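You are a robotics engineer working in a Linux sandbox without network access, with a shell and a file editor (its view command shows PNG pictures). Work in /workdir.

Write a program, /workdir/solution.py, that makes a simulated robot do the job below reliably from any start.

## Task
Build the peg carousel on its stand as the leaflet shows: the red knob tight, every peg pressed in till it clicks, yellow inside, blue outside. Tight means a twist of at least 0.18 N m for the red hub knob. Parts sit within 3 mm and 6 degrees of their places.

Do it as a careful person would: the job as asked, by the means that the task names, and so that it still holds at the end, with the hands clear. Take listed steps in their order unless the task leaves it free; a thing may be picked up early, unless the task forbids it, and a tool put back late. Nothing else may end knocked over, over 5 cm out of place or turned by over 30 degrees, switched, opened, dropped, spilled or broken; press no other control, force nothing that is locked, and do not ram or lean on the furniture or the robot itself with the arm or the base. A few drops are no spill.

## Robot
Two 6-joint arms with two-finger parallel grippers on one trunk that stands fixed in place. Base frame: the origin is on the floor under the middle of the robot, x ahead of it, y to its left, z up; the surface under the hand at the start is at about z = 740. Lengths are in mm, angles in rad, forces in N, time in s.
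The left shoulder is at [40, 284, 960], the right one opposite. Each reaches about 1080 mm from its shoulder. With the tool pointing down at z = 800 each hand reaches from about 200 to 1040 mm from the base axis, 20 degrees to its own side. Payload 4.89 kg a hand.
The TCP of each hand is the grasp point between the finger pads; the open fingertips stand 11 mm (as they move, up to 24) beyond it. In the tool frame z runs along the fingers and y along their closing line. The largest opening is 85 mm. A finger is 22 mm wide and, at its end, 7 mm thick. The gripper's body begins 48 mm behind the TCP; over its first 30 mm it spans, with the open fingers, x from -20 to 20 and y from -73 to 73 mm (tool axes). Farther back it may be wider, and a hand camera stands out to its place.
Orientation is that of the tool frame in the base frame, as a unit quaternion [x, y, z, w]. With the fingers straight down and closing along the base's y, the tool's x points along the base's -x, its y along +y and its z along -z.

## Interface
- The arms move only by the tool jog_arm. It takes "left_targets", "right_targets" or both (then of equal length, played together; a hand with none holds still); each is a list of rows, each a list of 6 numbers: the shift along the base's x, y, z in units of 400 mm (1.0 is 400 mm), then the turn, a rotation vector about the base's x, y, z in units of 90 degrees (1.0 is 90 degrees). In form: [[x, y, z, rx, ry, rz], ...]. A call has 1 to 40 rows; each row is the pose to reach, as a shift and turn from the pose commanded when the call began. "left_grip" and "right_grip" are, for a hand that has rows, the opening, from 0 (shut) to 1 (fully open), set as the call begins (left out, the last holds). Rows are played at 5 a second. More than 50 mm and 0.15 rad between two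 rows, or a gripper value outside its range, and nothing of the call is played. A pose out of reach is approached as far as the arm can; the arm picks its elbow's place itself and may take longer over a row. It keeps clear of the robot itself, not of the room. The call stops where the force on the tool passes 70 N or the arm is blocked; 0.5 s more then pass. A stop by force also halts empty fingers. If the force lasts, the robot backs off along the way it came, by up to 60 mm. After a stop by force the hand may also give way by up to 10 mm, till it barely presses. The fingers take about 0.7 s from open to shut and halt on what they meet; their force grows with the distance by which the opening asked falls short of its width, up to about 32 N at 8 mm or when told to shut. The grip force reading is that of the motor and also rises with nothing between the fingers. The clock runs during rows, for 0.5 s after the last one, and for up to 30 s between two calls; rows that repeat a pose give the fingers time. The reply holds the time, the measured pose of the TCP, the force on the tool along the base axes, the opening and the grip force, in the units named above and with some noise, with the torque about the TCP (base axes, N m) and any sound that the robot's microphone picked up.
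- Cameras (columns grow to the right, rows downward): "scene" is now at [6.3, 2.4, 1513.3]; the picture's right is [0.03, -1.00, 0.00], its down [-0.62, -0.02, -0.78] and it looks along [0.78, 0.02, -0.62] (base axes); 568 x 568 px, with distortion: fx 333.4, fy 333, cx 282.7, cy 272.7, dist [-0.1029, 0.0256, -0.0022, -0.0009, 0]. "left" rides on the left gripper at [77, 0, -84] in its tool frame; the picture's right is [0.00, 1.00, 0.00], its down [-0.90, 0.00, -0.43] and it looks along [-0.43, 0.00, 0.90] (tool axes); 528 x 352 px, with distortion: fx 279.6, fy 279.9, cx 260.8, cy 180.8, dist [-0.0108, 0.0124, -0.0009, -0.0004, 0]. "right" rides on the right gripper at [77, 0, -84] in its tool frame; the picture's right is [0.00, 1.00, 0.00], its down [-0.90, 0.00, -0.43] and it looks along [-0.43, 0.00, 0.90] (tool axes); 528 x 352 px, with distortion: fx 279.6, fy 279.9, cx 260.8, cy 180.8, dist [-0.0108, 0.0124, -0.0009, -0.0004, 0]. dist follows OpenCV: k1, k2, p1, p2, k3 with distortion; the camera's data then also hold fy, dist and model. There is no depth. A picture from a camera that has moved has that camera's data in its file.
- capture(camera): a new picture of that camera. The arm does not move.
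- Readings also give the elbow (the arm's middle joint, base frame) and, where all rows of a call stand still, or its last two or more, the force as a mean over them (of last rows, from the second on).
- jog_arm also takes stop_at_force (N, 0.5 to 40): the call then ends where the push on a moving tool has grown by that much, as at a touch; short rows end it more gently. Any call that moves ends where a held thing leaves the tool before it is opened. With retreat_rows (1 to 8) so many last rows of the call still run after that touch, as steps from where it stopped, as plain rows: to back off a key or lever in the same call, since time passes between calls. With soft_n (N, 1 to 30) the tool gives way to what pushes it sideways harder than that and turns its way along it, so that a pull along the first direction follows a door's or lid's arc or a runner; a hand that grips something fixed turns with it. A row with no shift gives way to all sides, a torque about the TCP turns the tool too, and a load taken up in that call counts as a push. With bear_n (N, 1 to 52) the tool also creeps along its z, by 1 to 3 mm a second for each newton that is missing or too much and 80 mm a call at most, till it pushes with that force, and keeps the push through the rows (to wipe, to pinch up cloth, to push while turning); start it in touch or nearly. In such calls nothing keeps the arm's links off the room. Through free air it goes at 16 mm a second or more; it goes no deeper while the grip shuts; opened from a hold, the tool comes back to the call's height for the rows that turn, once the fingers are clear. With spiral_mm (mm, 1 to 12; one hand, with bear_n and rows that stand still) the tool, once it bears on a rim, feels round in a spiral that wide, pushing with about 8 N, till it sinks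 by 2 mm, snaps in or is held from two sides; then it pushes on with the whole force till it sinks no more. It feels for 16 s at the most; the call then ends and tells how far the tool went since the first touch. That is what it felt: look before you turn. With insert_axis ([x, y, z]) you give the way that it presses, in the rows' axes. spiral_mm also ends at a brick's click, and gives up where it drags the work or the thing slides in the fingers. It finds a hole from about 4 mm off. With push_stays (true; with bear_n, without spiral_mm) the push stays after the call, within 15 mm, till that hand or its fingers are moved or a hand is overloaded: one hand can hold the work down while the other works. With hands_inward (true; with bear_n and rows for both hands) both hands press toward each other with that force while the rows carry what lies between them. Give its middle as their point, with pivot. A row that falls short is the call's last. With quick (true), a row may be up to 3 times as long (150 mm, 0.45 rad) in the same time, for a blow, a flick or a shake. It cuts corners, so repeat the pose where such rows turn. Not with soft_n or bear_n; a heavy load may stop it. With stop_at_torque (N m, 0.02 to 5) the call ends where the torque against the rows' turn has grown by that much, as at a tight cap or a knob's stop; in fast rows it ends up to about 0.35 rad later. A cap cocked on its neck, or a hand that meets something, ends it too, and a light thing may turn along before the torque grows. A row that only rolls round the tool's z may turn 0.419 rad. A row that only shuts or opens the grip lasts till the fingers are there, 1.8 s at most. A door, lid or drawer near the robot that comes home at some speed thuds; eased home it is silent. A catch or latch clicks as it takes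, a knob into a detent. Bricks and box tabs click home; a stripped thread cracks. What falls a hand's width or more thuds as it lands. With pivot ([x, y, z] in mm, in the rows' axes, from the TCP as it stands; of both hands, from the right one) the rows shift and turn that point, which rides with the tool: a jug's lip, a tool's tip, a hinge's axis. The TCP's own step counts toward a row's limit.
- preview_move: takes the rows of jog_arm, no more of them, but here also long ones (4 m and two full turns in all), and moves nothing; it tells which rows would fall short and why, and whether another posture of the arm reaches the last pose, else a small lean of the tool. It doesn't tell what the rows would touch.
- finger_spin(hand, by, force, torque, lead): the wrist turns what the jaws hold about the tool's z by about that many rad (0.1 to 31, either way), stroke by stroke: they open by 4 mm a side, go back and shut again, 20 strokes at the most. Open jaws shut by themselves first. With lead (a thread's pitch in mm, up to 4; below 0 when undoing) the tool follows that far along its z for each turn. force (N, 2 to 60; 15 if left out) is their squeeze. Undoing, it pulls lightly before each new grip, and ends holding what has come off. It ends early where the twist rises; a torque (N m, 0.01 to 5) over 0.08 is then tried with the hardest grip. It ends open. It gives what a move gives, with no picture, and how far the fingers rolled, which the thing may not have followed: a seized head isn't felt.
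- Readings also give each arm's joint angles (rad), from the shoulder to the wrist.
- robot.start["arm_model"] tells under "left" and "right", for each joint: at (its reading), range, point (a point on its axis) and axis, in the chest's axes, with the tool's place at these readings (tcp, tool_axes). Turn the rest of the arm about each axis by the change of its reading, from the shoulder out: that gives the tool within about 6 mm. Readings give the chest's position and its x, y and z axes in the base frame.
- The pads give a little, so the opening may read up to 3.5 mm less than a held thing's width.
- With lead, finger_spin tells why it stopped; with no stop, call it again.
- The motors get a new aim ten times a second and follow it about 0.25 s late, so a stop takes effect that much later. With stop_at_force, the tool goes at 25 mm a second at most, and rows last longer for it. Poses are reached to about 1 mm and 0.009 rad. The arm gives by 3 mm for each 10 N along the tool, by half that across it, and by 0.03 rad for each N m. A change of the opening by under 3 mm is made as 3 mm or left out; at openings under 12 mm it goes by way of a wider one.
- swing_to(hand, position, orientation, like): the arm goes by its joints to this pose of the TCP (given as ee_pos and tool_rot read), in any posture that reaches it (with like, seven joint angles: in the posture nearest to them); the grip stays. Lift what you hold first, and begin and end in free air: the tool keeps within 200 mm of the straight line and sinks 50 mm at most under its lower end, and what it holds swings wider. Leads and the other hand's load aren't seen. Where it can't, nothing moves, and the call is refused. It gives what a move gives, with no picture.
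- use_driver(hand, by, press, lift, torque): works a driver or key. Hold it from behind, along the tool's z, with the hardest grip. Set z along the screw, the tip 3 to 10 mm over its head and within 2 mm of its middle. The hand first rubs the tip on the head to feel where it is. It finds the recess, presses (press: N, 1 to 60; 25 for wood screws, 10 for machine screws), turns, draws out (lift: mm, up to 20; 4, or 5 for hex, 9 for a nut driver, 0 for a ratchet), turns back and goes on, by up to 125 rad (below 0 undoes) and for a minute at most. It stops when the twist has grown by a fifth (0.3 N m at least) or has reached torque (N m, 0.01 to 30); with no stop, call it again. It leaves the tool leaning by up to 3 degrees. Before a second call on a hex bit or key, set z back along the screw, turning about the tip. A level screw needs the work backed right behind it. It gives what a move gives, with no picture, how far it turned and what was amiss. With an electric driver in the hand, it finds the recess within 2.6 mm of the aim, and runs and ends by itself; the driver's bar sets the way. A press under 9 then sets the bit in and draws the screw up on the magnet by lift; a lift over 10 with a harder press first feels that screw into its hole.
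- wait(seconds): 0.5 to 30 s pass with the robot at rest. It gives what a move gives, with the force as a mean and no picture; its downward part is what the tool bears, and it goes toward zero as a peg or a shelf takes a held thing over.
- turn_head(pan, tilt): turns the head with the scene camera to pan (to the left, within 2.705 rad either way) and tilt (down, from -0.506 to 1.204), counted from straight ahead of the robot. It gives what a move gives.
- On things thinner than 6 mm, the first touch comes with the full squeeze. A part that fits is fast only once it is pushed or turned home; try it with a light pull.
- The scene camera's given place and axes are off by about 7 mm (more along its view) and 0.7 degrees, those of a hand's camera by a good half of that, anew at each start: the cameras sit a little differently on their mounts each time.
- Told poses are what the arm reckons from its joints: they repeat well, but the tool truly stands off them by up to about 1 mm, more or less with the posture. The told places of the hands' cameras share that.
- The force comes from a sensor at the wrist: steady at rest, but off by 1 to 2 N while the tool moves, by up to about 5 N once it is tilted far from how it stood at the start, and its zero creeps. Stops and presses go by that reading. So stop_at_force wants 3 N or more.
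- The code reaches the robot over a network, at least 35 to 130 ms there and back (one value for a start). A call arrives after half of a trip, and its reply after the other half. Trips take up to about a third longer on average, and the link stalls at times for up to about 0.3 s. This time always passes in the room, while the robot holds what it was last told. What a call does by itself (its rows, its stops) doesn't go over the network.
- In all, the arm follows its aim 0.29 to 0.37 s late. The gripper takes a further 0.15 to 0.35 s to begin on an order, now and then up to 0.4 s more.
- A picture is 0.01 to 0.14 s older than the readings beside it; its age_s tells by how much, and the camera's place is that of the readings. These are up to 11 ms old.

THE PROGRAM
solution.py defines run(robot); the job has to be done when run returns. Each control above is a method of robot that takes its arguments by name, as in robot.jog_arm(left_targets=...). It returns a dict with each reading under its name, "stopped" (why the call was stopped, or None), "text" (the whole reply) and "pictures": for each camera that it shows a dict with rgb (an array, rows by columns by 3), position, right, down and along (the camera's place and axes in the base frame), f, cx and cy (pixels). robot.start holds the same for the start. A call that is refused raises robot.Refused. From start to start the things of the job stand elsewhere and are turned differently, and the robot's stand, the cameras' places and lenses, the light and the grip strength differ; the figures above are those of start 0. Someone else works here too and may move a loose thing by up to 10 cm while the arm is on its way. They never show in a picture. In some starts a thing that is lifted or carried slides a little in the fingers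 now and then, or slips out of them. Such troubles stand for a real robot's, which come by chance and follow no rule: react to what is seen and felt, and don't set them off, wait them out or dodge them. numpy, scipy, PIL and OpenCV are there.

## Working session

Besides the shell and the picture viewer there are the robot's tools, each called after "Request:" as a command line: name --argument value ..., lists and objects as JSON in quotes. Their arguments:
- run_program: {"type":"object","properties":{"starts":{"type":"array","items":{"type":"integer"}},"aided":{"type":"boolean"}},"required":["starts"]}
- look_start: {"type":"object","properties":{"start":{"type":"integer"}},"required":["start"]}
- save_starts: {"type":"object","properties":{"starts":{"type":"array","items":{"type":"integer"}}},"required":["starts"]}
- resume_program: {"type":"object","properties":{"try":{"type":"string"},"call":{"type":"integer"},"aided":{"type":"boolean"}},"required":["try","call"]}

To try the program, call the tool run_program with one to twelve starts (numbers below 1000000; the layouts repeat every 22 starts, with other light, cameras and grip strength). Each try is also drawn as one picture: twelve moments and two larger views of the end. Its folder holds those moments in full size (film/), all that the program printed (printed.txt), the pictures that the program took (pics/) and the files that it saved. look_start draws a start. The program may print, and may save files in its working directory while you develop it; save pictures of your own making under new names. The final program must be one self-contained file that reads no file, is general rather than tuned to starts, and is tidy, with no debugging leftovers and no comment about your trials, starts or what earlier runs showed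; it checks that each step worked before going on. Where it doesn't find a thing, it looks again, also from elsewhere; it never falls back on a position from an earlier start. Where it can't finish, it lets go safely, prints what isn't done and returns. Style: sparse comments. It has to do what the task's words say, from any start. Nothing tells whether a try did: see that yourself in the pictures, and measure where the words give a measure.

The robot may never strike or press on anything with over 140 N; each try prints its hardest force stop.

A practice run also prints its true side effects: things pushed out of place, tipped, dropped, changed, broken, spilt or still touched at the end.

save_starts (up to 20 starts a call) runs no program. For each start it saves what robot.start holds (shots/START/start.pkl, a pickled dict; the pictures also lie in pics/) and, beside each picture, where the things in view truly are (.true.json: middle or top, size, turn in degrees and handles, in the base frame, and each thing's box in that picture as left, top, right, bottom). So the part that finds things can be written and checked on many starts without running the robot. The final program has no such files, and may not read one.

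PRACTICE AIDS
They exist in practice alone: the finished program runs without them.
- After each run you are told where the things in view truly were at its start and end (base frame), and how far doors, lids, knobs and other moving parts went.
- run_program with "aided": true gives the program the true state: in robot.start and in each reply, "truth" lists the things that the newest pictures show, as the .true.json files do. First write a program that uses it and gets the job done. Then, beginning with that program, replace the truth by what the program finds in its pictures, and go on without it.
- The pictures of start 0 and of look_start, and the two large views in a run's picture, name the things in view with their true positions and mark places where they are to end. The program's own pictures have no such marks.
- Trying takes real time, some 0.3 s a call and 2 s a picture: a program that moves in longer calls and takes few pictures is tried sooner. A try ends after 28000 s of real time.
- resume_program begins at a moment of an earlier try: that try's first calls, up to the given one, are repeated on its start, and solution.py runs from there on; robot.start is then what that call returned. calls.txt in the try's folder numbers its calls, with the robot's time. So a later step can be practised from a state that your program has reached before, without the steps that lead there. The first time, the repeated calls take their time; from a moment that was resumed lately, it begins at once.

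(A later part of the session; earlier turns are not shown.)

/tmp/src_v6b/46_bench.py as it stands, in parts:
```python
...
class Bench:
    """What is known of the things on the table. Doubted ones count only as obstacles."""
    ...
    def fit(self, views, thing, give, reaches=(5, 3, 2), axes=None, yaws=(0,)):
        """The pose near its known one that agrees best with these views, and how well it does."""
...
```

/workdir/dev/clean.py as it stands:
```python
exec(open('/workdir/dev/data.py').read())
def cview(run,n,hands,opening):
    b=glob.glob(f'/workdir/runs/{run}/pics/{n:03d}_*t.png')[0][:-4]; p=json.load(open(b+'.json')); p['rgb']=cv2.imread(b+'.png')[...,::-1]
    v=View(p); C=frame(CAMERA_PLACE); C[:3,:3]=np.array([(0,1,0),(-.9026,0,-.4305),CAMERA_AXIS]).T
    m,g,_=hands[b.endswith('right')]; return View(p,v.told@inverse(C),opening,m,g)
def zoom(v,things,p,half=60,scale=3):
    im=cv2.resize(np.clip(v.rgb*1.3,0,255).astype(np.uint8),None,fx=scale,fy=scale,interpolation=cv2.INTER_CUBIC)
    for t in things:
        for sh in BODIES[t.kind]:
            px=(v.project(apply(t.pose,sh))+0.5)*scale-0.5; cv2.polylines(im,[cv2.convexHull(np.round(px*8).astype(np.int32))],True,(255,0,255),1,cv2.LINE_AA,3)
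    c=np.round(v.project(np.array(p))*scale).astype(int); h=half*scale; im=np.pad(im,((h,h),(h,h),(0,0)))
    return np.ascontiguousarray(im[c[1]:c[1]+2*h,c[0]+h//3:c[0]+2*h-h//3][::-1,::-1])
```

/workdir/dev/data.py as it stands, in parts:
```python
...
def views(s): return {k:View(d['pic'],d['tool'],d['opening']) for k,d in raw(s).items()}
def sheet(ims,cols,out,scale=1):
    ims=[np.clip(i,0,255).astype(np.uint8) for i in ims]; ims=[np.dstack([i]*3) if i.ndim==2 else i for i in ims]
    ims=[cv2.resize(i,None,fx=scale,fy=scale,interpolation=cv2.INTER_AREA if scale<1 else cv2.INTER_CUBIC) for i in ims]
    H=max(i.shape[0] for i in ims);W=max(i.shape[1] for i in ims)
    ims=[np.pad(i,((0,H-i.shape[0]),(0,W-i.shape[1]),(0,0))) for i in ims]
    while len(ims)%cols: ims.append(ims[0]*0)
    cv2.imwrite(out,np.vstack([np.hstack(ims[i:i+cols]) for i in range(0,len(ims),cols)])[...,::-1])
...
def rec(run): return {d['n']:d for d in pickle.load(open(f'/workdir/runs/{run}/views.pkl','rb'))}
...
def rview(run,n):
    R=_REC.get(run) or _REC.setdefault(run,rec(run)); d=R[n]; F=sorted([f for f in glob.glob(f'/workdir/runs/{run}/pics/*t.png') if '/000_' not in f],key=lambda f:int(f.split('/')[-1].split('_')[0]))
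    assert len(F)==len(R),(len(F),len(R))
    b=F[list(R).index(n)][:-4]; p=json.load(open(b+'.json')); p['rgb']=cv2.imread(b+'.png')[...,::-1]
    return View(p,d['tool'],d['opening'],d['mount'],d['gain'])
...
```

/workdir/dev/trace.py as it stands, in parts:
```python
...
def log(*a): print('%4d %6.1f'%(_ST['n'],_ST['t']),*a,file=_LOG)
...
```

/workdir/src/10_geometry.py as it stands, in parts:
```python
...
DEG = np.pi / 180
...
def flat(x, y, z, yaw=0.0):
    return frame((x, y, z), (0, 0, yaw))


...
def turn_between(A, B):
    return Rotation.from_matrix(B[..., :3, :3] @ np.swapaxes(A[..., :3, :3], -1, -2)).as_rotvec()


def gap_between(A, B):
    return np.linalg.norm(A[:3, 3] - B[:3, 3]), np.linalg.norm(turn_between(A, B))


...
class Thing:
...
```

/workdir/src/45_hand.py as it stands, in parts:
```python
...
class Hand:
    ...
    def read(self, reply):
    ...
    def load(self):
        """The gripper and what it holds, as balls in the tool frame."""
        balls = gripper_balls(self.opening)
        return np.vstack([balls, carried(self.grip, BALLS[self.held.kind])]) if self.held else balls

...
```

View /tmp/a.png

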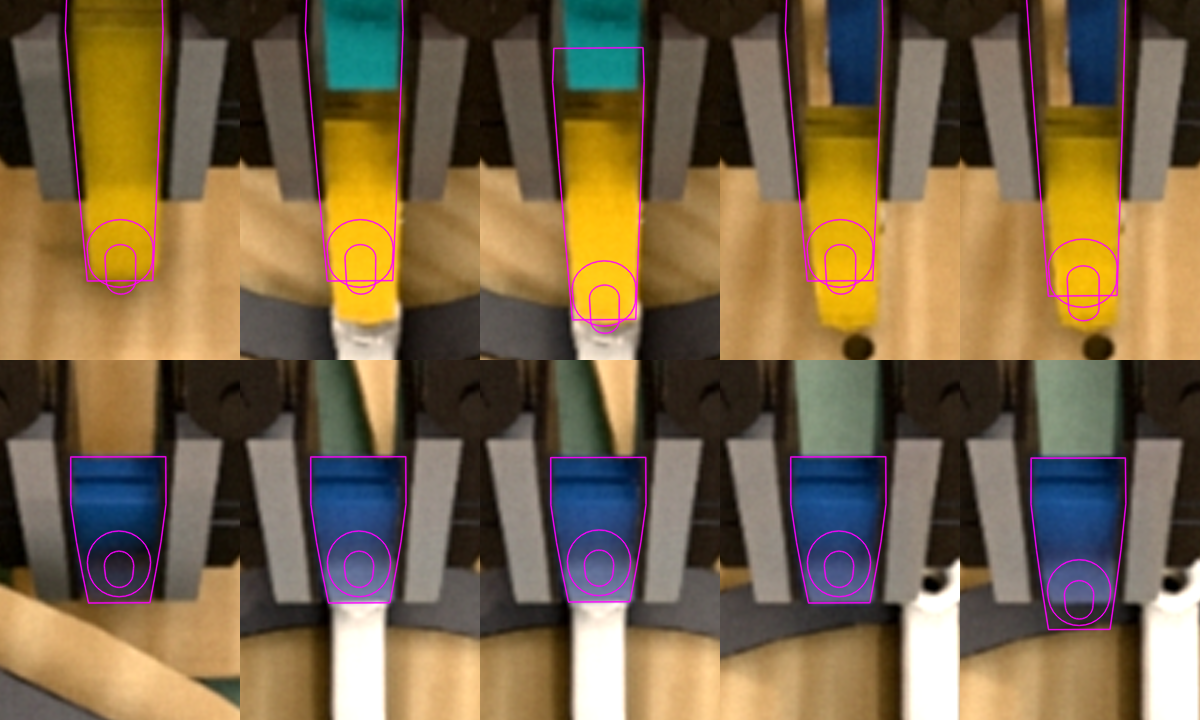

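```bash
cd /workdir && cat > dev/grips.py <<'E'
# all views with a held part, from traced runs
exec(open('/workdir/dev/clean.py').read())
import os
def cases():
    for d in sorted(glob.glob('/workdir/runs/0[1-4]*')):
        run=d.split('/')[-1]
        if not os.path.exists(d+'/views.pkl') or int(run[:3])<13: continue
        try: R=rec(run); rview(run,list(R)[0])
        except Exception: continue
        for n,e in R.items():
            if e.get('held'): yield run,n,e
def setup(run,n,e):
    T=[Thing(k,p,c) for k,c,p,_ in e['things']]; B=Bench(T[0].pose); B.things=[B.stand]+T[1:]
    t=min([t for t in T if t.kind==e['held'][0]],key=lambda t:gap_between(t.pose,e['held'][2])[0]); return B,t,rview(run,n)
if __name__=='__main__':
    out=[]
    for run,n,e in cases():
        B,t,v=setup(run,n,e); p,s=B.fit([v],t,(.5,.5,0,0,0,0),(3,2)); q,s2=p,0
        if s<0.75: q,s2=B.fit([v],t,(3,0.3,5,0.005,0.1,0.005),(12,8,5,3,2),v.tool@flat(0,0,12))
        out.append((run,n,t.name,s,s2,(q-t.pose)[:3,3]@v.tool[:3,:3],(turn_between(t.pose,q)@v.tool[:3,1])/DEG,np.arcsin(v.tool[2,0])/-DEG))
    pickle.dump(out,open('/tmp/grips.pkl','wb')); print(len(out))
    for o in out:
        if o[3]<0.75: print(*o[:3],'%.2f %.2f'%o[3:5],o[5].round(1),'rot %.0f lean %.0f'%o[6:],'ACCEPT'*int(o[4]>o[3]+.15))
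E
time python3 dev/grips.py > /tmp/g.txt; head -1 /tmp/g.txt; wc -l /tmp/g.txt; awk '$5<0.62 || /ACCEPT/' /tmp/g.txt | head -70
```

```text
1893
178 /tmp/g.txt
1893
013_start3 141 white arm 0.29 0.81 [ 0.   0.2 -2.1] rot 3 lean 15 ACCEPT
013_start3 236 yellow peg 0.55 0.95 [1.3 0.1 1.9] rot 1 lean 0 ACCEPT
013_start5 237 yellow peg 0.58 0.81 [1.4 0.4 3.2] rot 2 lean 10 ACCEPT
013_start5 492 blue peg 0.00 0.00 [0. 0. 0.] rot 0 lean 40 
013_start7 140 white arm 0.38 0.39 [ 0.5 -0.3 -3.4] rot -0 lean 0 
013_start7 170 white arm 0.38 0.42 [ 1.5 -0.4 -6.9] rot 4 lean 0 
013_start7 200 white arm 0.07 0.58 [ 0.7  0.1 -5.8] rot 5 lean 35 ACCEPT
013_start7 265 red knob 0.59 0.64 [ 0.8  0.2 -1.2] rot 1 lean -0 
013_start7 586 blue peg 0.00 0.00 [0. 0. 0.] rot 0 lean 45 
014_start11 211 red knob 0.61 0.60 [ 1.4  0.2 -0.1] rot 1 lean 0 
014_start4 158 white arm 0.51 0.66 [-2.5  0.4 -1.8] rot -7 lean -3 
014_start4 403 yellow peg 0.00 0.00 [0. 0. 0.] rot 0 lean 35 
014_start6 218 red knob 0.42 0.90 [-2.7  1.1  5.9] rot 4 lean -20 ACCEPT
014_start6 240 red knob 0.50 0.71 [-1.4  0.   2.9] rot 2 lean -0 ACCEPT
015_start10 299 yellow peg 0.00 0.00 [0. 0. 0.] rot 0 lean 35 
015_start10 306 yellow peg 0.00 0.00 [0. 0. 0.] rot 0 lean 34 
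015_start10 313 yellow peg 0.00 0.00 [0. 0. 0.] rot 0 lean 35 
015_start10 320 yellow peg 0.00 0.00 [0. 0. 0.] rot 0 lean 35 
015_start10 327 yellow peg 0.00 0.00 [0. 0. 0.] rot 0 lean 35 
015_start10 334 yellow peg 0.00 0.00 [0. 0. 0.] rot 0 lean 35 
015_start10 341 yellow peg 0.00 0.00 [0. 0. 0.] rot 0 lean 34 
015_start13 147 white arm 0.54 0.95 [-0.3  0.  -1.7] rot -4 lean 0 ACCEPT
015_start13 178 red knob 0.69 0.90 [-0.5  0.3  1.5] rot -3 lean 40 ACCEPT
015_start13 256 yellow peg 0.00 0.00 [0. 0. 0.] rot 0 lean 44 
015_start13 263 yellow peg 0.00 0.00 [0. 0. 0.] rot 0 lean 45 
015_start13 270 yellow peg 0.00 0.00 [0. 0. 0.] rot 0 lean 45 
015_start13 277 yellow peg 0.00 0.00 [0. 0. 0.] rot 0 lean 45 
015_start13 284 yellow peg 0.00 0.00 [0. 0. 0.] rot 0 lean 45 
015_start13 323 yellow peg 0.00 0.00 [0. 0. 0.] rot 0 lean 35 
015_start13 330 yellow peg 0.68 1.00 [-0.7  0.   2.5] rot -1 lean 35 ACCEPT
015_start15 504 yellow peg 0.52 0.79 [ 1.6 -0.2  1.5] rot 1 lean -60 ACCEPT
015_start2 171 white arm 0.71 0.89 [ 1.2 -0.2 -3.3] rot 5 lean -5 ACCEPT
015_start6 275 yellow peg 0.60 0.68 [ 1.6  0.1 -0.6] rot 2 lean 10 
015_start6 290 yellow peg 0.00 0.00 [0. 0. 0.] rot 0 lean 40 
015_start6 563 yellow peg 0.62 0.95 [-0.4 -0.  -0.5] rot -1 lean -40 ACCEPT
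015_start6 920 blue peg 0.62 0.93 [-1.5  0.1  0.5] rot -2 lean -50 ACCEPT
018_start13 86 white arm 0.51 0.51 [ 2.1  0.6 -6.9] rot 3 lean 3 
018_start13 238 red knob 0.67 0.84 [-1.1  0.4  1.5] rot -4 lean 40 ACCEPT
018_start13 308 yellow peg 0.00 0.00 [0. 0. 0.] rot 0 lean 52 
018_start13 521 yellow peg 0.51 0.79 [-0.2 -0.2 -4. ] rot -0 lean 5 ACCEPT
018_start13 649 yellow peg 0.00 0.00 [0. 0. 0.] rot 0 lean 35 
018_start13 973 blue peg 0.73 0.97 [-0.6  0.3 -0.7] rot -1 lean -40 ACCEPT
018_start13 1197 blue peg 0.55 0.82 [ 1.7 -0.3  3.1] rot -2 lean -10 ACCEPT
018_start13 1226 blue peg 0.56 0.96 [ 0.8 -0.4  2.9] rot 0 lean 10 ACCEPT
018_start15 264 yellow peg 0.71 0.89 [-0.6 -0.3 -0.1] rot -1 lean -45 ACCEPT
018_start6 96 white arm 0.54 0.54 [ 1.4 -0.5 -4.4] rot -0 lean -0 
018_start6 646 yellow peg 0.00 0.00 [0. 0. 0.] rot 0 lean -47 
018_start6 1048 blue peg 0.54 0.94 [-0.6  0.1 -0.5] rot -2 lean -40 ACCEPT
021_start26 115 white arm 0.61 0.95 [-0.3  0.3 -1.4] rot -3 lean 0 ACCEPT
021_start31 319 yellow peg 0.74 0.98 [-0.6 -0.4  3.4] rot 0 lean 0 ACCEPT
021_start33 217 red knob 0.61 0.61 [ 0.4 -0.  -0.7] rot 0 lean 0 
021_start33 336 yellow peg 0.74 0.95 [ 1.8 -0.2 -0.8] rot 0 lean 0 ACCEPT
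021_start33 605 blue peg 0.00 1.00 [-1.6  0.1  1. ] rot -1 lean 40 ACCEPT
021_start35 132 white arm 0.71 0.90 [ 0.5 -0.5 -2.6] rot 4 lean -0 ACCEPT
021_start35 180 red knob 0.29 0.47 [-1.8  0.7  2. ] rot -4 lean 40 ACCEPT
021_start35 195 red knob 0.54 0.56 [ 1.   0.2 -1.7] rot 1 lean -0 
021_start41 353 yellow peg 0.42 0.77 [ 0.6 -0.1  0.9] rot 2 lean -55 ACCEPT
021_start41 475 blue peg 0.67 0.86 [ 0.8 -0.2  2. ] rot 0 lean 15 ACCEPT
021_start41 498 blue peg 0.00 0.93 [-0.   0.2  3.3] rot -1 lean 35 ACCEPT
021_start41 500 blue peg 0.67 0.82 [0.9 0.  2.1] rot 1 lean 35 ACCEPT
021_start41 523 blue peg 0.00 0.00 [0. 0. 0.] rot 0 lean 40 
022_start14 90 red knob 0.75 0.96 [-0.8  1.1  1.5] rot -4 lean -40 ACCEPT
022_start14 107 red knob 0.48 0.56 [-0.8 -0.   1. ] rot -5 lean -60 
022_start14 129 red knob 0.59 0.61 [ 0.5  0.2 -0.3] rot -3 lean -0 
022_start14 153 red knob 0.00 0.00 [0. 0. 0.] rot 0 lean 35 
022_start14 201 red knob 0.43 0.51 [-2.2  0.1  2.6] rot -4 lean 35 
022_start14 224 red knob 0.63 0.87 [-2.5  0.2  2.9] rot -5 lean 35 ACCEPT
022_start18 63 red knob 0.47 0.51 [-0.4 -0.   1.1] rot -2 lean -60 
022_start18 86 red knob 0.72 0.91 [-0.7 -0.1  0.5] rot -2 lean 35 ACCEPT
real	0m55.485s
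user	0m45.530s
sys	0m1.677s
```

```bash
cd /workdir && awk '$5<0.62 || /ACCEPT/' /tmp/g.txt | tail -n +71 | grep -v knob; cat > /tmp/t.py <<'E'
exec(open('/workdir/dev/grips.py').read().split("if __name__")[0])
import re
O=pickle.load(open('/tmp/grips.pkl','rb')); ims=[]
for run,n,name,s,s2,d,r,lean in O:
    if 'peg' in name and s<0.75 and s2>s+.15 and int(run[:3])>=21:
        e=rec(run)[n]; B,t,v=setup(run,n,e); im=zoom(v,[t],t.middle,60,2); cv2.putText(im,f'{run[:3]}{run[9:]} {n}',(2,12),0,0.45,(255,255,0),1); cv2.putText(im,'%.1f %.1f %.0f'%(d[0],d[2],r),(2,234),0,0.45,(255,255,0),1); ims.append(im)
print(len(ims)); sheet(ims[:36],9,'/tmp/a.png')
E
python3 /tmp/t.py
```

```text
023_start22 160 white arm 0.69 0.93 [-0.9  0.4  5.4] rot -3 lean -0 ACCEPT
023_start22 497 blue peg 0.68 0.90 [ 1.1 -0.3  0.7] rot -0 lean 25 ACCEPT
023_start22 546 blue peg 0.00 0.92 [ 0.3 -0.   1.2] rot 0 lean 40 ACCEPT
023_start29 129 white arm 0.53 0.54 [ 0.4  0.2 -1.8] rot 1 lean 35 
023_start29 517 blue peg 0.00 0.00 [0. 0. 0.] rot 0 lean 45 
023_start34 147 teal disc 0.69 0.93 [ 0.2 -0.3  0.8] rot 1 lean 30 ACCEPT
023_start44 142 white arm 0.67 0.90 [ 0.7  0.1 -1.9] rot 2 lean 10 ACCEPT
023_start44 174 teal disc 0.43 0.95 [-2.1  0.4  3.5] rot 1 lean 40 ACCEPT
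023_start44 533 blue peg 0.71 0.93 [-3.6 -0.1  3.5] rot -2 lean 40 ACCEPT
024_start1102 363 yellow peg 0.00 0.00 [0. 0. 0.] rot 0 lean -45 
024_start1102 365 yellow peg 0.00 0.00 [0. 0. 0.] rot 0 lean -45 
024_start1102 375 yellow peg 0.00 1.00 [ 2.3 -0.   3.4] rot 3 lean -45 ACCEPT
024_start1104 504 blue peg 0.61 0.91 [0.4 0.6 4.3] rot 1 lean 20 ACCEPT
024_start1104 506 blue peg 0.62 0.91 [0.6 0.9 3.9] rot 0 lean 20 ACCEPT
024_start1106 81 white arm 0.69 0.97 [-0.5  0.2 -1.2] rot -3 lean -0 ACCEPT
024_start1109 165 white arm 0.58 0.57 [ 1.2  0.  -2.4] rot 1 lean 35 
024_start1109 214 teal disc 0.35 0.94 [-0.7 -0.1  5. ] rot -0 lean 0 ACCEPT
024_start1109 360 yellow peg 0.51 0.97 [0.9 0.3 2.5] rot 0 lean -0 ACCEPT
024_start1109 362 yellow peg 0.55 1.00 [0.7 0.4 2.6] rot 1 lean -0 ACCEPT
024_start1109 417 blue peg 0.71 0.97 [ 0.7 -0.4  1.9] rot -0 lean -0 ACCEPT
024_start1109 419 blue peg 0.46 1.00 [ 1.  -0.4  2.6] rot 0 lean -0 ACCEPT
024_start1110 87 white arm 0.72 0.96 [ 1.  -0.1 -3.2] rot 5 lean 0 ACCEPT
024_start1110 154 teal disc 0.62 0.92 [-0.2  0.2  1.3] rot 0 lean 35 ACCEPT
024_start1110 215 yellow peg 0.62 0.95 [0.8 0.2 2. ] rot -0 lean 0 ACCEPT
024_start1110 217 yellow peg 0.57 0.95 [0.7 0.1 2.9] rot 1 lean -0 ACCEPT
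024_start1110 481 blue peg 0.65 0.91 [ 0.6 -0.2  2.7] rot 1 lean 25 ACCEPT
024_start1110 510 blue peg 0.66 0.82 [1.2 0.1 1.1] rot 1 lean 30 ACCEPT
024_start1117 104 white arm 0.16 0.73 [ 0.7 -0.4 -4.7] rot 5 lean 30 ACCEPT
024_start1117 156 white arm 0.64 0.92 [ 0.2 -0.  -0.7] rot -3 lean -45 ACCEPT
024_start1117 173 teal disc 0.74 0.94 [-0.3  0.1  1.3] rot -0 lean -0 ACCEPT
024_start1119 474 blue peg 0.68 0.84 [-1.   0.1 -0. ] rot -1 lean 35 ACCEPT
030_start71 295 yellow peg 0.65 0.88 [ 1.2 -0.5  2. ] rot 1 lean 11 ACCEPT
030_start71 525 blue peg 0.00 0.00 [0. 0. 0.] rot 0 lean 44 
030_start86 154 teal disc 0.74 0.90 [ 0.5 -0.3  0.4] rot -2 lean -35 ACCEPT
032_start70 397 yellow peg 0.57 0.93 [-2.4  0.6  1.2] rot -1 lean 35 ACCEPT
032_start74 195 white arm 0.40 0.42 [-0.1  0.4 -3.5] rot 1 lean -0 
032_start74 354 yellow peg 0.73 0.90 [ 1.1 -0.4  0.7] rot 1 lean -0 ACCEPT
032_start74 356 yellow peg 0.71 1.00 [ 1.5  0.2 -0.8] rot 1 lean -0 ACCEPT
032_start75 127 white arm 0.57 0.57 [ 1.1 -0.5 -2. ] rot 1 lean 35 
032_start76 123 white arm 0.34 0.94 [ 0.4  0.3 -3.4] rot 6 lean 0 ACCEPT
032_start76 423 yellow peg 0.70 0.94 [ 0.8 -0.1  2.7] rot 2 lean 10 ACCEPT
032_start80 157 white arm 0.50 0.44 [-0.3  0.1  0.8] rot 0 lean 40 
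040_start3303 117 white arm 0.74 0.90 [ 0.5 -0.2 -2.5] rot 3 lean 5 ACCEPT
040_start3303 543 blue peg 0.67 0.88 [0.4 0.1 3. ] rot -0 lean 20 ACCEPT
040_start3312 132 white arm 0.55 0.58 [-0.1  0.8 -4.6] rot -1 lean -0 
040_start3312 371 yellow peg 0.74 0.89 [-1.7  0.1  0.6] rot -0 lean 30 ACCEPT
040_start3312 482 blue peg 0.73 0.98 [0.3 0.3 2.3] rot 0 lean 6 ACCEPT
30
```

View /tmp/a.png

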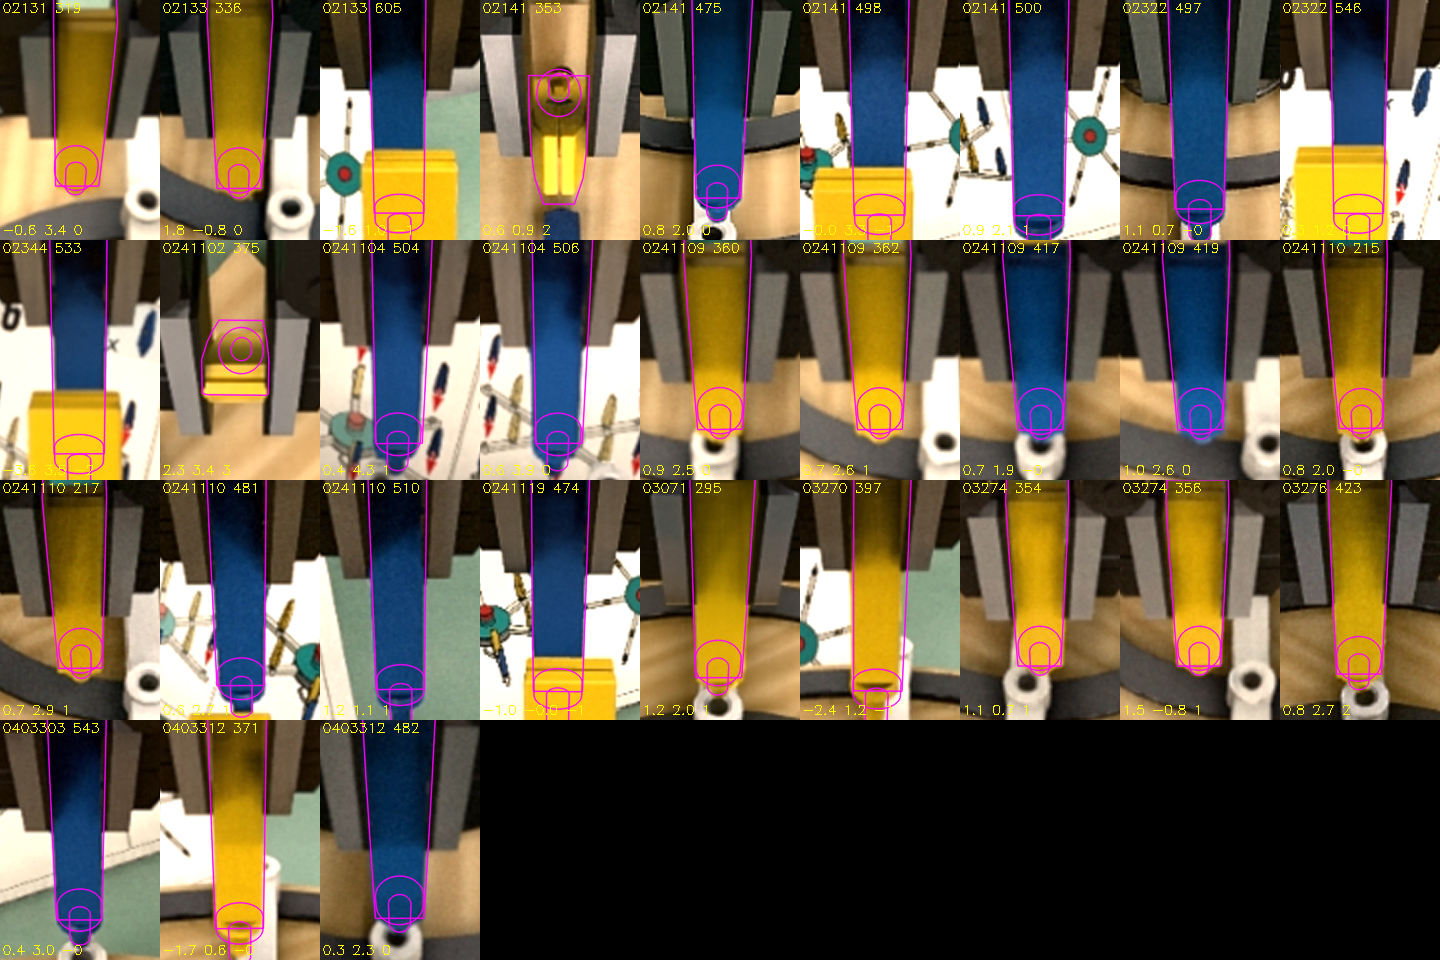

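```bash
cd /workdir && cat > /tmp/t.py <<'E'
import glob,re,collections,numpy as np
H=[]
for d in sorted(glob.glob('/workdir/runs/0[2-4]*')):
    try: L=open(d+'/log.txt').read()
    except: continue
    if int(d.split('/')[-1][:3])<21: continue
    for seg in L.split(' fit_part (')[1:]:
        if not seg.startswith("'peg'") or 'slip_on' not in seg: continue
        a,b=seg.split(' slip_on ')[:2]; hs=[float(x) for x in re.findall(r'lower HEIGHT (\S+)',b)]
        if not hs: continue
        g=a[a.rfind('check_grip'):]; fits=re.findall(r'fit peg share (\S+) moved \[(.*?)\]',g); lean=re.findall(r'lean (\S+)',a)[-1]
        acc=len(fits)>1 and float(fits[1][0])>float(fits[0][0])+.15
        H.append(hs[-1]); fl=('spiral '*('spiral_mm' in b)+'push_home '*('push_home' in b)+'SETBACK'*('SETBACK' in b))
        if fl or acc or not 2<hs[-1]<6: print(d.split('/')[-1],re.findall(r'\n *(\d+)',g)[:1],'lean',lean,hs,' '.join(fits[1][1].split()) if acc else '-',fl)
print(len(H),sorted(collections.Counter(np.round(H).tolist()).items()))
E
python3 /tmp/t.py
```

```text
021_start26 ['220'] lean -0 [6.1] - 
021_start26 ['245'] lean -0 [6.2] - 
021_start26 ['274'] lean 0 [7.1] - 
021_start26 ['383'] lean 25 [6.1] - 
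021_start26 ['419'] lean -0 [6.6] - 
021_start26 ['442'] lean 0 [6.9] - 
021_start26 ['493'] lean 15 [7.3] - 
021_start26 ['520'] lean 20 [10.0, 10.1] - spiral 
021_start26 ['547'] lean 30 [7.3] - 
021_start28 ['232'] lean 0 [6.3] - 
021_start28 ['256'] lean 0 [8.3, 7.8] - 
021_start28 ['366'] lean -0 [7.2] - 
021_start28 ['389'] lean 0 [6.4] - 
021_start28 ['415'] lean 0 [6.9] - 
021_start28 ['442'] lean 10 [7.7] - 
021_start28 ['469'] lean 25 [7.8] - 
021_start31 ['246'] lean 0 [6.7] - 
021_start31 ['269'] lean 0 [7.2] - 
021_start31 ['293'] lean -0 [7.8] - 
021_start31 ['319'] lean -0 [5.5] 0.63 -0.41 -3.39 
021_start31 ['368'] lean 5 [6.6] - 
021_start31 ['402'] lean 0 [6.4] - 
021_start31 ['426'] lean 0 [7.0] - 
021_start31 ['452'] lean -0 [7.0] - 
021_start31 ['476'] lean 5 [7.1] - 
021_start31 ['500'] lean 5 [8.0, 7.1] - 
021_start31 ['525'] lean 15 [7.9] - 
021_start32 ['218'] lean -0 [6.8] - 
021_start32 ['245'] lean 0 [6.9] - 
021_start32 ['297'] lean 5 [6.5] - 
021_start32 ['323'] lean 15 [6.5] - 
021_start32 ['384'] lean -0 [6.6] - 
021_start32 ['411'] lean 0 [7.1] - 
021_start32 ['437'] lean 0 [6.9] - 
021_start32 ['465'] lean 0 [6.3] - 
021_start32 ['490'] lean 25 [7.8] - 
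021_start32 ['516'] lean 30 [6.0] - 
021_start33 ['253'] lean 0 [8.4, 7.4] - 
021_start33 ['308'] lean 0 [7.9] - 
021_start33 ['336'] lean 1 [5.6] -1.76 -0.25 0.76 
021_start33 ['359'] lean 15 [8.0] - 
021_start33 ['385'] lean 25 [6.3] - 
021_start33 ['423'] lean 0 [7.4] - 
021_start33 ['447'] lean -0 [6.5] - 
021_start33 ['474'] lean 0 [7.8] - 
021_start33 ['502'] lean 5 [6.4] - 
021_start33 ['528'] lean 25 [6.7] - 
021_start33 ['607'] lean 40 [7.3] - 
021_start35 ['228'] lean 0 [8.1, 6.6] - 
021_start35 ['256'] lean -0 [7.8] - 
021_start35 ['331'] lean 10 [6.6] - 
021_start35 ['393'] lean -10 [7.0] - 
021_start35 ['446'] lean 0 [6.9] - 
021_start35 ['473'] lean 0 [6.6] - 
021_start35 ['499'] lean 15 [6.4] - 
021_start35 ['524'] lean 20 [7.1] - 
021_start36 ['264'] lean -0 [6.6] - 
021_start36 ['287'] lean 0 [6.2] - 
021_start36 ['309'] lean -0 [7.8] - 
021_start36 ['332'] lean -0 [7.5] - 
021_start36 ['355'] lean 0 [7.0] - 
021_start36 ['378'] lean 5 [6.4] - 
021_start36 ['410'] lean 0 [7.6] - 
021_start36 ['433'] lean 0 [7.1] - 
021_start36 ['456'] lean 0 [6.9] - 
021_start36 ['479'] lean 10 [6.9] - 
021_start36 ['502'] lean 10 [6.6] - 
021_start36 ['527'] lean 20 [8.8, 7.3] - 
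021_start37 ['213'] lean -0 [6.2] - 
021_start37 ['238'] lean -0 [6.5] - 
021_start37 ['262'] lean -0 [8.6, 6.7] - 
021_start37 ['309'] lean 15 [6.5] - 
021_start37 ['388'] lean 0 [6.6] - 
021_start37 ['413'] lean 0 [6.5] - 
021_start37 ['438'] lean 25 [6.7] - 
021_start37 ['463'] lean 25 [7.1] - 
021_start39 ['226'] lean -0 [7.6] - 
021_start39 ['251'] lean -0 [6.3] - 
021_start39 ['299'] lean -0 [6.7] - 
021_start39 ['324'] lean 0 [7.1] - 
021_start39 ['347'] lean 5 [6.4] - 
021_start39 ['379'] lean 0 [7.2] - 
021_start39 ['403'] lean -0 [6.4] - 
021_start39 ['426'] lean -0 [6.4] - 
021_start39 ['448'] lean 5 [6.6] - 
021_start39 ['472'] lean 5 [7.9] - 
021_start39 ['498'] lean 15 [6.1] - 
021_start40 ['231'] lean -0 [6.2] - 
021_start40 ['254'] lean -0 [6.8] - 
021_start40 ['280'] lean -0 [6.5] - 
021_start40 ['326'] lean 10 [6.6] - 
021_start40 ['381'] lean 0 [10.0, 7.1] - 
021_start40 ['405'] lean -0 [7.0] - 
021_start40 ['428'] lean 0 [6.9] - 
021_start40 ['453'] lean 20 [7.8] - 
021_start40 ['480'] lean 20 [6.3] - 
021_start40 ['506'] lean 30 [6.2] - 
021_start41 ['285'] lean 5 [6.0] - 
021_start41 ['309'] lean 15 [6.2] - 
021_start41 ['424'] lean -0 [6.4] - 
021_start41 ['475'] lean 15 [6.8] -0.23 -0.16 -2.08 
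021_start41 ['500'] lean 35 [8.4, 8.4] - spiral 
021_start41 ['525'] lean 40 [7.8] - 
023_start22 ['261'] lean -0 [6.1] - 
023_start22 ['284'] lean -0 [7.8] - 
023_start22 ['309'] lean -0 [6.3] - 
023_start22 ['336'] lean 5 [6.4] - 
023_start22 ['359'] lean 10 [6.7] - 
023_start22 ['443'] lean -0 [8.2, 8.0] - 
023_start22 ['497'] lean 25 [7.1] -0.68 -0.27 -1.05 
023_start22 ['522'] lean 35 [7.4] - 
023_start22 ['548'] lean 40 [10.9, 10.9] - spiral 
023_start23 ['225'] lean 0 [6.6] - 
023_start23 ['248'] lean -0 [8.0] - 
023_start23 ['270'] lean -0 [6.4] - 
023_start23 ['295'] lean -0 [6.9] - 
023_start23 ['318'] lean 0 [6.6] - 
023_start23 ['343'] lean 0 [6.3] - 
023_start23 ['396'] lean 0 [7.1] - 
023_start23 ['441'] lean -0 [6.6] - 
023_start23 ['489'] lean 10 [6.3] - 
023_start25 ['277'] lean 0 [6.5] - 
023_start25 ['305'] lean 0 [7.0] - 
023_start25 ['330'] lean 10 [7.1] - 
023_start25 ['388'] lean -0 [6.0] - 
023_start25 ['412'] lean 0 [6.5] - 
023_start25 ['438'] lean -0 [6.2] - 
023_start25 ['463'] lean 10 [6.6] - 
023_start25 ['487'] lean 20 [6.1] - 
023_start25 ['521'] lean 30 [6.0] - 
023_start27 ['311'] lean 25 [7.6] - 
023_start27 ['339'] lean -30 [8.7, 8.1] - spiral 
023_start27 ['383'] lean 0 [7.6] - 
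023_start27 ['417'] lean -0 [7.2] - 
023_start27 ['465'] lean 5 [6.5] - 
023_start27 ['489'] lean 15 [7.0] - 
023_start27 ['561'] lean 0 [7.1] - 
023_start29 ['213'] lean -0 [6.2] - 
023_start29 ['264'] lean 0 [6.4] - 
023_start29 ['340'] lean 30 [6.5] - 
023_start29 ['378'] lean 0 [7.3] - 
023_start29 ['424'] lean 0 [7.8] - 
023_start29 ['453'] lean 5 [7.7] - 
023_start29 ['480'] lean 30 [7.6] - 
023_start29 ['519'] lean 45 [7.2] - 
023_start30 ['203'] lean -0 [6.4] - 
023_start30 ['225'] lean -0 [7.1] - 
023_start30 ['248'] lean -1 [8.2, 6.9] - 
023_start30 ['274'] lean -0 [6.5] - 
023_start30 ['295'] lean 5 [6.2] - 
023_start30 ['319'] lean 10 [7.5] - 
023_start30 ['375'] lean -0 [6.4] - 
023_start30 ['399'] lean 0 [7.5] - 
023_start30 ['425'] lean 0 [6.8] - 
023_start30 ['446'] lean 0 [6.1] - 
023_start30 ['470'] lean 0 [8.2, 6.8] - 
023_start34 ['283'] lean 5 [7.9] - 
023_start34 ['332'] lean 35 [7.1] - 
023_start34 ['372'] lean -10 [7.6] - 
023_start34 ['417'] lean 0 [7.2] - 
023_start34 ['445'] lean 5 [6.7] - 
023_start34 ['471'] lean 25 [6.9] - 
023_start34 ['496'] lean 35 [6.5] - 
023_start38 ['221'] lean -0 [6.1] - 
023_start38 ['246'] lean -0 [6.7] - 
023_start38 ['292'] lean -0 [8.0] - 
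023_start38 ['395'] lean -0 [6.2] - 
023_start38 ['420'] lean 0 [6.5] - 
023_start38 ['445'] lean -0 [6.3] - 
023_start38 ['469'] lean 0 [6.1] - 
023_start44 ['241'] lean -0 [7.1] - 
023_start44 ['266'] lean 0 [6.9] - 
023_start44 ['293'] lean 0 [6.1] - 
023_start44 ['320'] lean 5 [7.3] - 
023_start44 ['403'] lean -0 [9.2, 8.5] - spiral 
023_start44 ['431'] lean 0 [7.9] - 
023_start44 ['484'] lean 15 [6.8] - 
023_start44 ['509'] lean 35 [6.2] - 
023_start44 ['535'] lean 40 [9.5, 9.5] - spiral 
023_start45 ['218'] lean 0 [7.0] - 
023_start45 ['243'] lean -0 [6.4] - 
023_start45 ['290'] lean -0 [6.9] - 
023_start45 ['339'] lean 0 [6.7] - 
023_start45 ['373'] lean 0 [6.7] - 
023_start45 ['396'] lean -0 [6.9] - 
023_start45 ['446'] lean 0 [7.2] - 
023_start45 ['473'] lean 0 [7.3] - 
023_start45 ['497'] lean 10 [6.8] - 
023_start49 ['231'] lean -0 [8.1, 8.0] - 
023_start49 ['256'] lean 10 [8.3, 8.0] - 
023_start49 ['286'] lean 10 [7.5] - 
023_start49 ['311'] lean 25 [7.3] - 
023_start49 ['338'] lean 25 [8.4, 8.4] - spiral 
023_start49 ['382'] lean 0 [6.1] - 
023_start49 ['414'] lean -0 [7.0] - 
023_start49 ['462'] lean 15 [6.6] - 
023_start49 ['491'] lean 25 [6.1] - 
023_start49 ['535'] lean 0 [7.5] - 
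023_start49 ['580'] lean 0 [7.2] - 
023_start52 ['201'] lean -0 [6.7] - 
023_start52 ['222'] lean -0 [7.0] - 
023_start52 ['246'] lean -0 [7.5] - 
023_start52 ['272'] lean 0 [6.9] - 
023_start52 ['305'] lean 5 [8.0, 6.3] - 
023_start52 ['330'] lean 10 [7.2] - 
023_start52 ['363'] lean 0 [6.5] - 
023_start52 ['386'] lean 0 [7.3] - 
023_start52 ['410'] lean 0 [6.0] - 
023_start52 ['432'] lean 0 [7.1] - 
023_start52 ['478'] lean 0 [7.3] - 
024_start1102 ['231'] lean -0 [6.8] - 
024_start1102 ['285'] lean 0 [7.1] - 
024_start1102 ['310'] lean 10 [7.4] - 
024_start1102 ['336'] lean 20 [6.8] - 
024_start1102 ['365'] lean -45 [13.7, 13.7] - spiral SETBACK
024_start1102 ['396'] lean -0 [6.6] - 
024_start1102 ['457'] lean 0 [6.8] - 
024_start1102 ['506'] lean 10 [8.3, 6.9] - 
024_start1102 ['531'] lean 15 [7.5] - 
024_start1102 ['572'] lean 15 [8.2, 6.7] - 
024_start1104 ['239'] lean -0 [9.4, 9.4] - spiral 
024_start1104 ['266'] lean -0 [8.4, 7.1] - 
024_start1104 ['294'] lean 5 [10.2, 8.3] - spiral 
024_start1104 ['317'] lean 5 [6.3] - 
024_start1104 ['342'] lean 10 [7.1] - 
024_start1104 ['367'] lean 25 [6.4] - 
024_start1104 ['403'] lean 0 [6.9] - 
024_start1104 ['427'] lean 0 [8.2, 6.8] - 
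024_start1104 ['452'] lean 0 [7.3] - 
024_start1104 ['480'] lean 15 [7.6] - 
024_start1104 ['506'] lean 20 [9.1, 9.1] 0.75 0.89 -3.84 spiral 
024_start1104 ['533'] lean 35 [6.7] - 
024_start1106 ['223'] lean 0 [6.7] - 
024_start1106 ['245'] lean 0 [6.2] - 
024_start1106 ['270'] lean 0 [7.6] - 
024_start1106 ['298'] lean 0 [8.2, 7.1] - 
024_start1106 ['322'] lean 15 [6.3] - 
024_start1106 ['346'] lean 20 [6.8] - 
024_start1106 ['407'] lean -0 [9.0, 8.0] - 
024_start1106 ['434'] lean 0 [7.1] - 
024_start1106 ['461'] lean 10 [6.3] - 
024_start1106 ['487'] lean 25 [8.2, 6.5] - 
024_start1106 ['515'] lean 30 [6.8] - 
024_start1109 ['263'] lean 0 [6.1] - 
024_start1109 ['287'] lean 0 [8.5, 7.9] - 
024_start1109 ['311'] lean -0 [6.2] - 
024_start1109 ['337'] lean -0 [6.8] - 
024_start1109 ['362'] lean 0 [6.5] -0.71 0.38 -2.64 
024_start1109 ['419'] lean -0 [6.8] -0.96 -0.42 -2.56 
024_start1109 ['443'] lean 0 [6.8] - 
024_start1109 ['469'] lean -0 [6.0] - 
024_start1109 ['491'] lean 5 [6.4] - 
024_start1109 ['537'] lean 15 [7.0] - 
024_start1110 ['217'] lean 0 [6.2] -0.72 0.11 -2.86 
024_start1110 ['242'] lean 0 [7.6] - 
024_start1110 ['269'] lean 0 [6.8] - 
024_start1110 ['294'] lean 5 [6.5] - 
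024_start1110 ['320'] lean 10 [7.9] - 
024_start1110 ['345'] lean 25 [7.3] - 
024_start1110 ['405'] lean 0 [6.3] - 
024_start1110 ['428'] lean 0 [6.9] - 
024_start1110 ['456'] lean 0 [7.8] - 
024_start1110 ['483'] lean 25 [8.5, 7.4] - 
024_start1110 ['510'] lean 30 [6.6] -0.51 0.15 -1.59 
024_start1111 ['221'] lean 0 [6.2] - 
024_start1111 ['248'] lean 1 [6.1] - 
024_start1111 ['275'] lean 0 [6.7] - 
024_start1111 ['299'] lean 1 [7.3] - 
024_start1111 ['324'] lean 15 [7.2] - 
024_start1111 ['349'] lean 25 [6.2] - 
024_start1111 ['387'] lean 0 [7.3] - 
024_start1111 ['412'] lean -0 [6.0] - 
024_start1111 ['461'] lean 10 [6.5] - 
024_start1111 ['486'] lean 25 [10.0, 10.0] - spiral 
024_start1111 ['514'] lean 30 [6.9] - 
024_start1113 ['215'] lean 0 [6.2] - 
024_start1113 ['242'] lean 0 [6.2] - 
024_start1113 ['267'] lean 0 [6.0] - 
024_start1113 ['289'] lean 10 [6.8] - 
024_start1113 ['379'] lean -10 [6.8] - 
024_start1113 ['403'] lean 0 [6.0] - 
024_start1113 ['430'] lean 0 [7.0] - 
024_start1113 ['457'] lean 0 [8.2, 8.1] - spiral 
024_start1113 ['488'] lean 20 [6.8] - 
024_start1114 ['256'] lean -0 [6.6] - 
024_start1114 ['280'] lean -0 [6.4] - 
024_start1114 ['405'] lean 0 [6.4] - 
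024_start1114 ['427'] lean 0 [7.2] - 
024_start1114 ['450'] lean -0 [6.4] - 
024_start1114 ['472'] lean 10 [7.3] - 
024_start1114 ['496'] lean 10 [7.5] - 
024_start1115 ['203'] lean 0 [6.9] - 
024_start1115 ['228'] lean -0 [6.6] - 
024_start1115 ['253'] lean -0 [6.5] - 
024_start1115 ['277'] lean 10 [6.8] - 
024_start1115 ['300'] lean 15 [6.3] - 
024_start1115 ['357'] lean 0 [6.5] - 
024_start1115 ['380'] lean 0 [7.4] - 
024_start1115 ['403'] lean -0 [7.2] - 
024_start1115 ['429'] lean 25 [7.7] - 
024_start1115 ['456'] lean 25 [6.3] - 
024_start1115 ['481'] lean 30 [6.3] - 
024_start1117 ['225'] lean 0 [6.4] - 
024_start1117 ['324'] lean -0 [6.1] - 
024_start1117 ['346'] lean 5 [6.4] - 
024_start1117 ['379'] lean 0 [8.9, 7.5] - 
024_start1117 ['401'] lean 0 [6.8] - 
024_start1117 ['427'] lean 0 [6.3] - 
024_start1117 ['472'] lean 5 [6.5] - 
024_start1118 ['230'] lean -0 [6.3] - 
024_start1118 ['253'] lean -0 [6.1] - 
024_start1118 ['275'] lean 10 [7.7] - 
024_start1118 ['300'] lean 10 [7.3] - 
024_start1118 ['324'] lean 15 [7.9] - 
024_start1118 ['356'] lean -0 [7.1] - 
024_start1118 ['380'] lean 0 [6.7] - 
024_start1118 ['402'] lean -0 [6.2] - 
024_start1118 ['450'] lean 20 [7.6] - 
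024_start1118 ['476'] lean 30 [7.8] - 
024_start1119 ['213'] lean 0 [6.7] - 
024_start1119 ['238'] lean 0 [6.0] - 
024_start1119 ['260'] lean -0 [6.7] - 
024_start1119 ['287'] lean 5 [6.0] - 
024_start1119 ['310'] lean 15 [7.5] - 
024_start1119 ['372'] lean -0 [6.8] - 
024_start1119 ['398'] lean -0 [6.4] - 
024_start1119 ['425'] lean -0 [7.0] - 
024_start1119 ['476'] lean 35 [7.1] - 
024_start1119 ['501'] lean 40 [7.1] - 
030_start42 ['226'] lean -0 [6.5] - 
030_start42 ['253'] lean 0 [6.7] - 
030_start42 ['302'] lean 30 [6.5] - 
030_start42 ['325'] lean 35 [6.3] - 
030_start42 ['400'] lean -0 [6.9] - 
030_start42 ['428'] lean 0 [6.0] - 
030_start42 ['522'] lean 45 [9.5, 9.5] - spiral 
030_start71 ['225'] lean -0 [-0.3] - push_home 
030_start71 ['269'] lean 5 [6.0] - 
030_start71 ['295'] lean 10 [5.8] 0.81 0.46 -2.17 
030_start71 ['320'] lean 20 [7.0] - 
030_start71 ['347'] lean 20 [8.1, 6.1] - 
030_start71 ['372'] lean -55 [6.0] - 
030_start71 ['407'] lean 0 [-0.5] - push_home 
030_start71 ['454'] lean 0 [6.3] - 
030_start71 ['527'] lean 45 [8.0] - 
030_start71 ['572'] lean 0 [7.6] - 
030_start86 ['219'] lean 0 [6.2] - 
030_start86 ['246'] lean -0 [7.9] - 
030_start86 ['295'] lean 30 [6.0] - 
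030_start86 ['318'] lean 35 [6.7] - 
030_start86 ['361'] lean 0 [6.4] - 
030_start86 ['421'] lean 0 [6.0] - 
030_start86 ['442'] lean 20 [6.9] - 
030_start86 ['466'] lean 15 [6.1] - 
030_start86 ['490'] lean 20 [6.4] - 
030_start86 ['517'] lean 45 [8.7, 8.2] - spiral 
032_start108 ['289'] lean -0 [7.6] - 
032_start108 ['315'] lean 5 [6.5] - 
032_start108 ['339'] lean 30 [6.9] - 
032_start108 ['363'] lean 35 [8.0, 6.5] - 
032_start108 ['408'] lean 0 [6.9] - 
032_start108 ['441'] lean -0 [6.9] - 
032_start108 ['469'] lean 0 [7.8] - 
032_start108 ['490'] lean 20 [6.1] - 
032_start108 ['513'] lean 15 [6.5] - 
032_start108 ['537'] lean 20 [7.4] - 
032_start108 ['564'] lean 45 [7.7] - 
032_start66 ['304'] lean 0 [7.9] - 
032_start66 ['332'] lean -0 [6.7] - 
032_start66 ['356'] lean 10 [7.3] - 
032_start66 ['439'] lean -0 [7.5] - 
032_start66 ['464'] lean -0 [6.0] - 
032_start66 ['491'] lean 20 [6.2] - 
032_start66 ['515'] lean 30 [10.5, 10.3] - spiral 
032_start66 ['546'] lean 35 [10.0, 10.0] - spiral 
032_start68 ['261'] lean 0 [6.0] - 
032_start68 ['287'] lean 0 [6.4] - 
032_start68 ['337'] lean 5 [6.8] - 
032_start68 ['362'] lean 25 [6.4] - 
032_start68 ['389'] lean 39 [8.2, 6.4] - 
032_start68 ['427'] lean -0 [6.9] - 
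032_start68 ['453'] lean 0 [6.9] - 
032_start68 ['478'] lean -0 [6.5] - 
032_start68 ['527'] lean 10 [6.2] - 
032_start68 ['568'] lean 15 [6.7] - 
032_start70 ['271'] lean 0 [6.8] - 
032_start70 ['324'] lean 0 [7.3] - 
032_start70 ['349'] lean 5 [7.2] - 
032_start70 ['374'] lean 5 [6.6] - 
032_start70 ['397'] lean 35 [6.0] 2.7 0.66 0.38 
032_start70 ['457'] lean 0 [6.0] - 
032_start70 ['509'] lean 15 [6.6] - 
032_start70 ['534'] lean 40 [9.6, 9.6] - spiral 
032_start70 ['577'] lean 15 [6.2] - 
032_start74 ['282'] lean -1 [6.2] - 
032_start74 ['306'] lean -0 [8.3, 7.0] - 
032_start74 ['331'] lean -1 [7.5] - 
032_start74 ['356'] lean 0 [7.0] -1.51 0.21 0.79 
032_start74 ['377'] lean 5 [7.5] - 
032_start74 ['431'] lean -0 [7.2] - 
032_start74 ['456'] lean 0 [6.6] - 
032_start74 ['480'] lean -0 [6.3] - 
032_start74 ['505'] lean 0 [6.9] - 
032_start74 ['528'] lean -0 [6.5] - 
032_start74 ['552'] lean 0 [6.5] - 
032_start75 ['278'] lean -0 [7.7] - 
032_start75 ['345'] lean 0 [7.7] - 
032_start75 ['372'] lean -0 [6.5] - 
032_start75 ['396'] lean 5 [6.1] - 
032_start75 ['430'] lean 0 [7.2] - 
032_start75 ['476'] lean 0 [6.6] - 
032_start75 ['499'] lean 0 [6.7] - 
032_start75 ['524'] lean 0 [7.5] - 
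032_start75 ['547'] lean 15 [6.5] - 
032_start76 ['316'] lean 1 [6.6] - 
032_start76 ['341'] lean -0 [6.1] - 
032_start76 ['370'] lean -1 [7.8] - 
032_start76 ['397'] lean 0 [6.9] - 
032_start76 ['423'] lean 10 [4.7] -0.31 -0.15 -2.83 
032_start76 ['517'] lean 0 [6.8] - 
032_start76 ['545'] lean 0 [6.0] - 
032_start76 ['609'] lean 0 [7.4] - 
032_start76 ['633'] lean 21 [6.6] - 
032_start79 ['266'] lean 1 [6.1] - 
032_start79 ['292'] lean -0 [6.7] - 
032_start79 ['317'] lean 5 [7.9] - 
032_start79 ['344'] lean 9 [6.2] - 
032_start79 ['394'] lean -40 [6.6] - 
032_start79 ['430'] lean 5 [6.5] - 
032_start79 ['454'] lean -0 [6.9] - 
032_start79 ['483'] lean -0 [6.8] - 
032_start79 ['509'] lean 0 [6.5] - 
032_start79 ['535'] lean 15 [6.4] - 
032_start79 ['575'] lean 20 [6.5] - 
032_start80 ['312'] lean -0 [7.1] - 
032_start80 ['416'] lean -0 [6.5] - 
032_start80 ['438'] lean 0 [6.4] - 
032_start80 ['504'] lean 5 [6.5] - 
032_start80 ['529'] lean 20 [6.2] - 
032_start82 ['242'] lean 0 [6.1] - 
032_start82 ['266'] lean -1 [6.8] - 
032_start82 ['289'] lean -0 [7.0] - 
032_start82 ['312'] lean 0 [6.3] - 
032_start82 ['335'] lean 0 [6.2] - 
032_start82 ['360'] lean 0 [6.3] - 
032_start82 ['391'] lean 0 [7.0] - 
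032_start82 ['413'] lean 0 [6.6] - 
032_start82 ['435'] lean 0 [6.2] - 
032_start82 ['458'] lean 0 [6.5] - 
032_start82 ['483'] lean -0 [7.4] - 
032_start82 ['507'] lean 0 [6.8] - 
032_start87 ['319'] lean 0 [7.0] - 
032_start87 ['342'] lean 15 [7.3] - 
032_start87 ['366'] lean 15 [6.8] - 
032_start87 ['420'] lean 0 [6.5] - 
032_start87 ['444'] lean 0 [7.2] - 
032_start87 ['468'] lean 0 [7.1] - 
032_start87 ['492'] lean 25 [7.8] - 
032_start87 ['515'] lean 25 [7.5] - 
032_start93 ['258'] lean -0 [6.7] - 
032_start93 ['282'] lean 5 [7.4] - 
032_start93 ['310'] lean 10 [6.5] - 
032_start93 ['358'] lean 25 [6.1] - 
032_start93 ['384'] lean -55 [10.2, 10.2] - spiral 
032_start93 ['420'] lean -0 [6.9] - 
032_start93 ['446'] lean -0 [6.6] - 
032_start93 ['474'] lean -0 [7.6] - 
032_start93 ['499'] lean 5 [7.8] - 
032_start93 ['527'] lean 20 [7.3] - 
032_start93 ['572'] lean 0 [6.3] - 
040_start3303 ['303'] lean 0 [7.6] - 
040_start3303 ['328'] lean 10 [6.2] - 
040_start3303 ['410'] lean 15 [6.5] - 
040_start3303 ['447'] lean 0 [6.7] - 
040_start3303 ['470'] lean 0 [6.3] - 
040_start3303 ['495'] lean 0 [6.4] - 
040_start3303 ['520'] lean 10 [6.7] - 
040_start3303 ['543'] lean 20 [6.0] 0.64 0.09 -3. 
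040_start3303 ['577'] lean 30 [7.8] - 
040_start3312 ['246'] lean 0 [7.1] - 
040_start3312 ['267'] lean -0 [8.3, 7.4] - 
040_start3312 ['295'] lean 0 [6.8] - 
040_start3312 ['348'] lean 20 [6.1] - 
040_start3312 ['371'] lean 30 [6.0] - 
040_start3312 ['455'] lean 0 [6.2] - 
040_start3312 ['482'] lean 5 [6.7] -0.1 0.27 -2.29 
040_start3312 ['508'] lean 25 [6.4] - 
040_start3312 ['551'] lean 35 [6.4] - 
625 [(-0.0, 2), (4.0, 13), (5.0, 53), (6.0, 252), (7.0, 213), (8.0, 80), (9.0, 2), (10.0, 8), (11.0, 1), (14.0, 1)]
```

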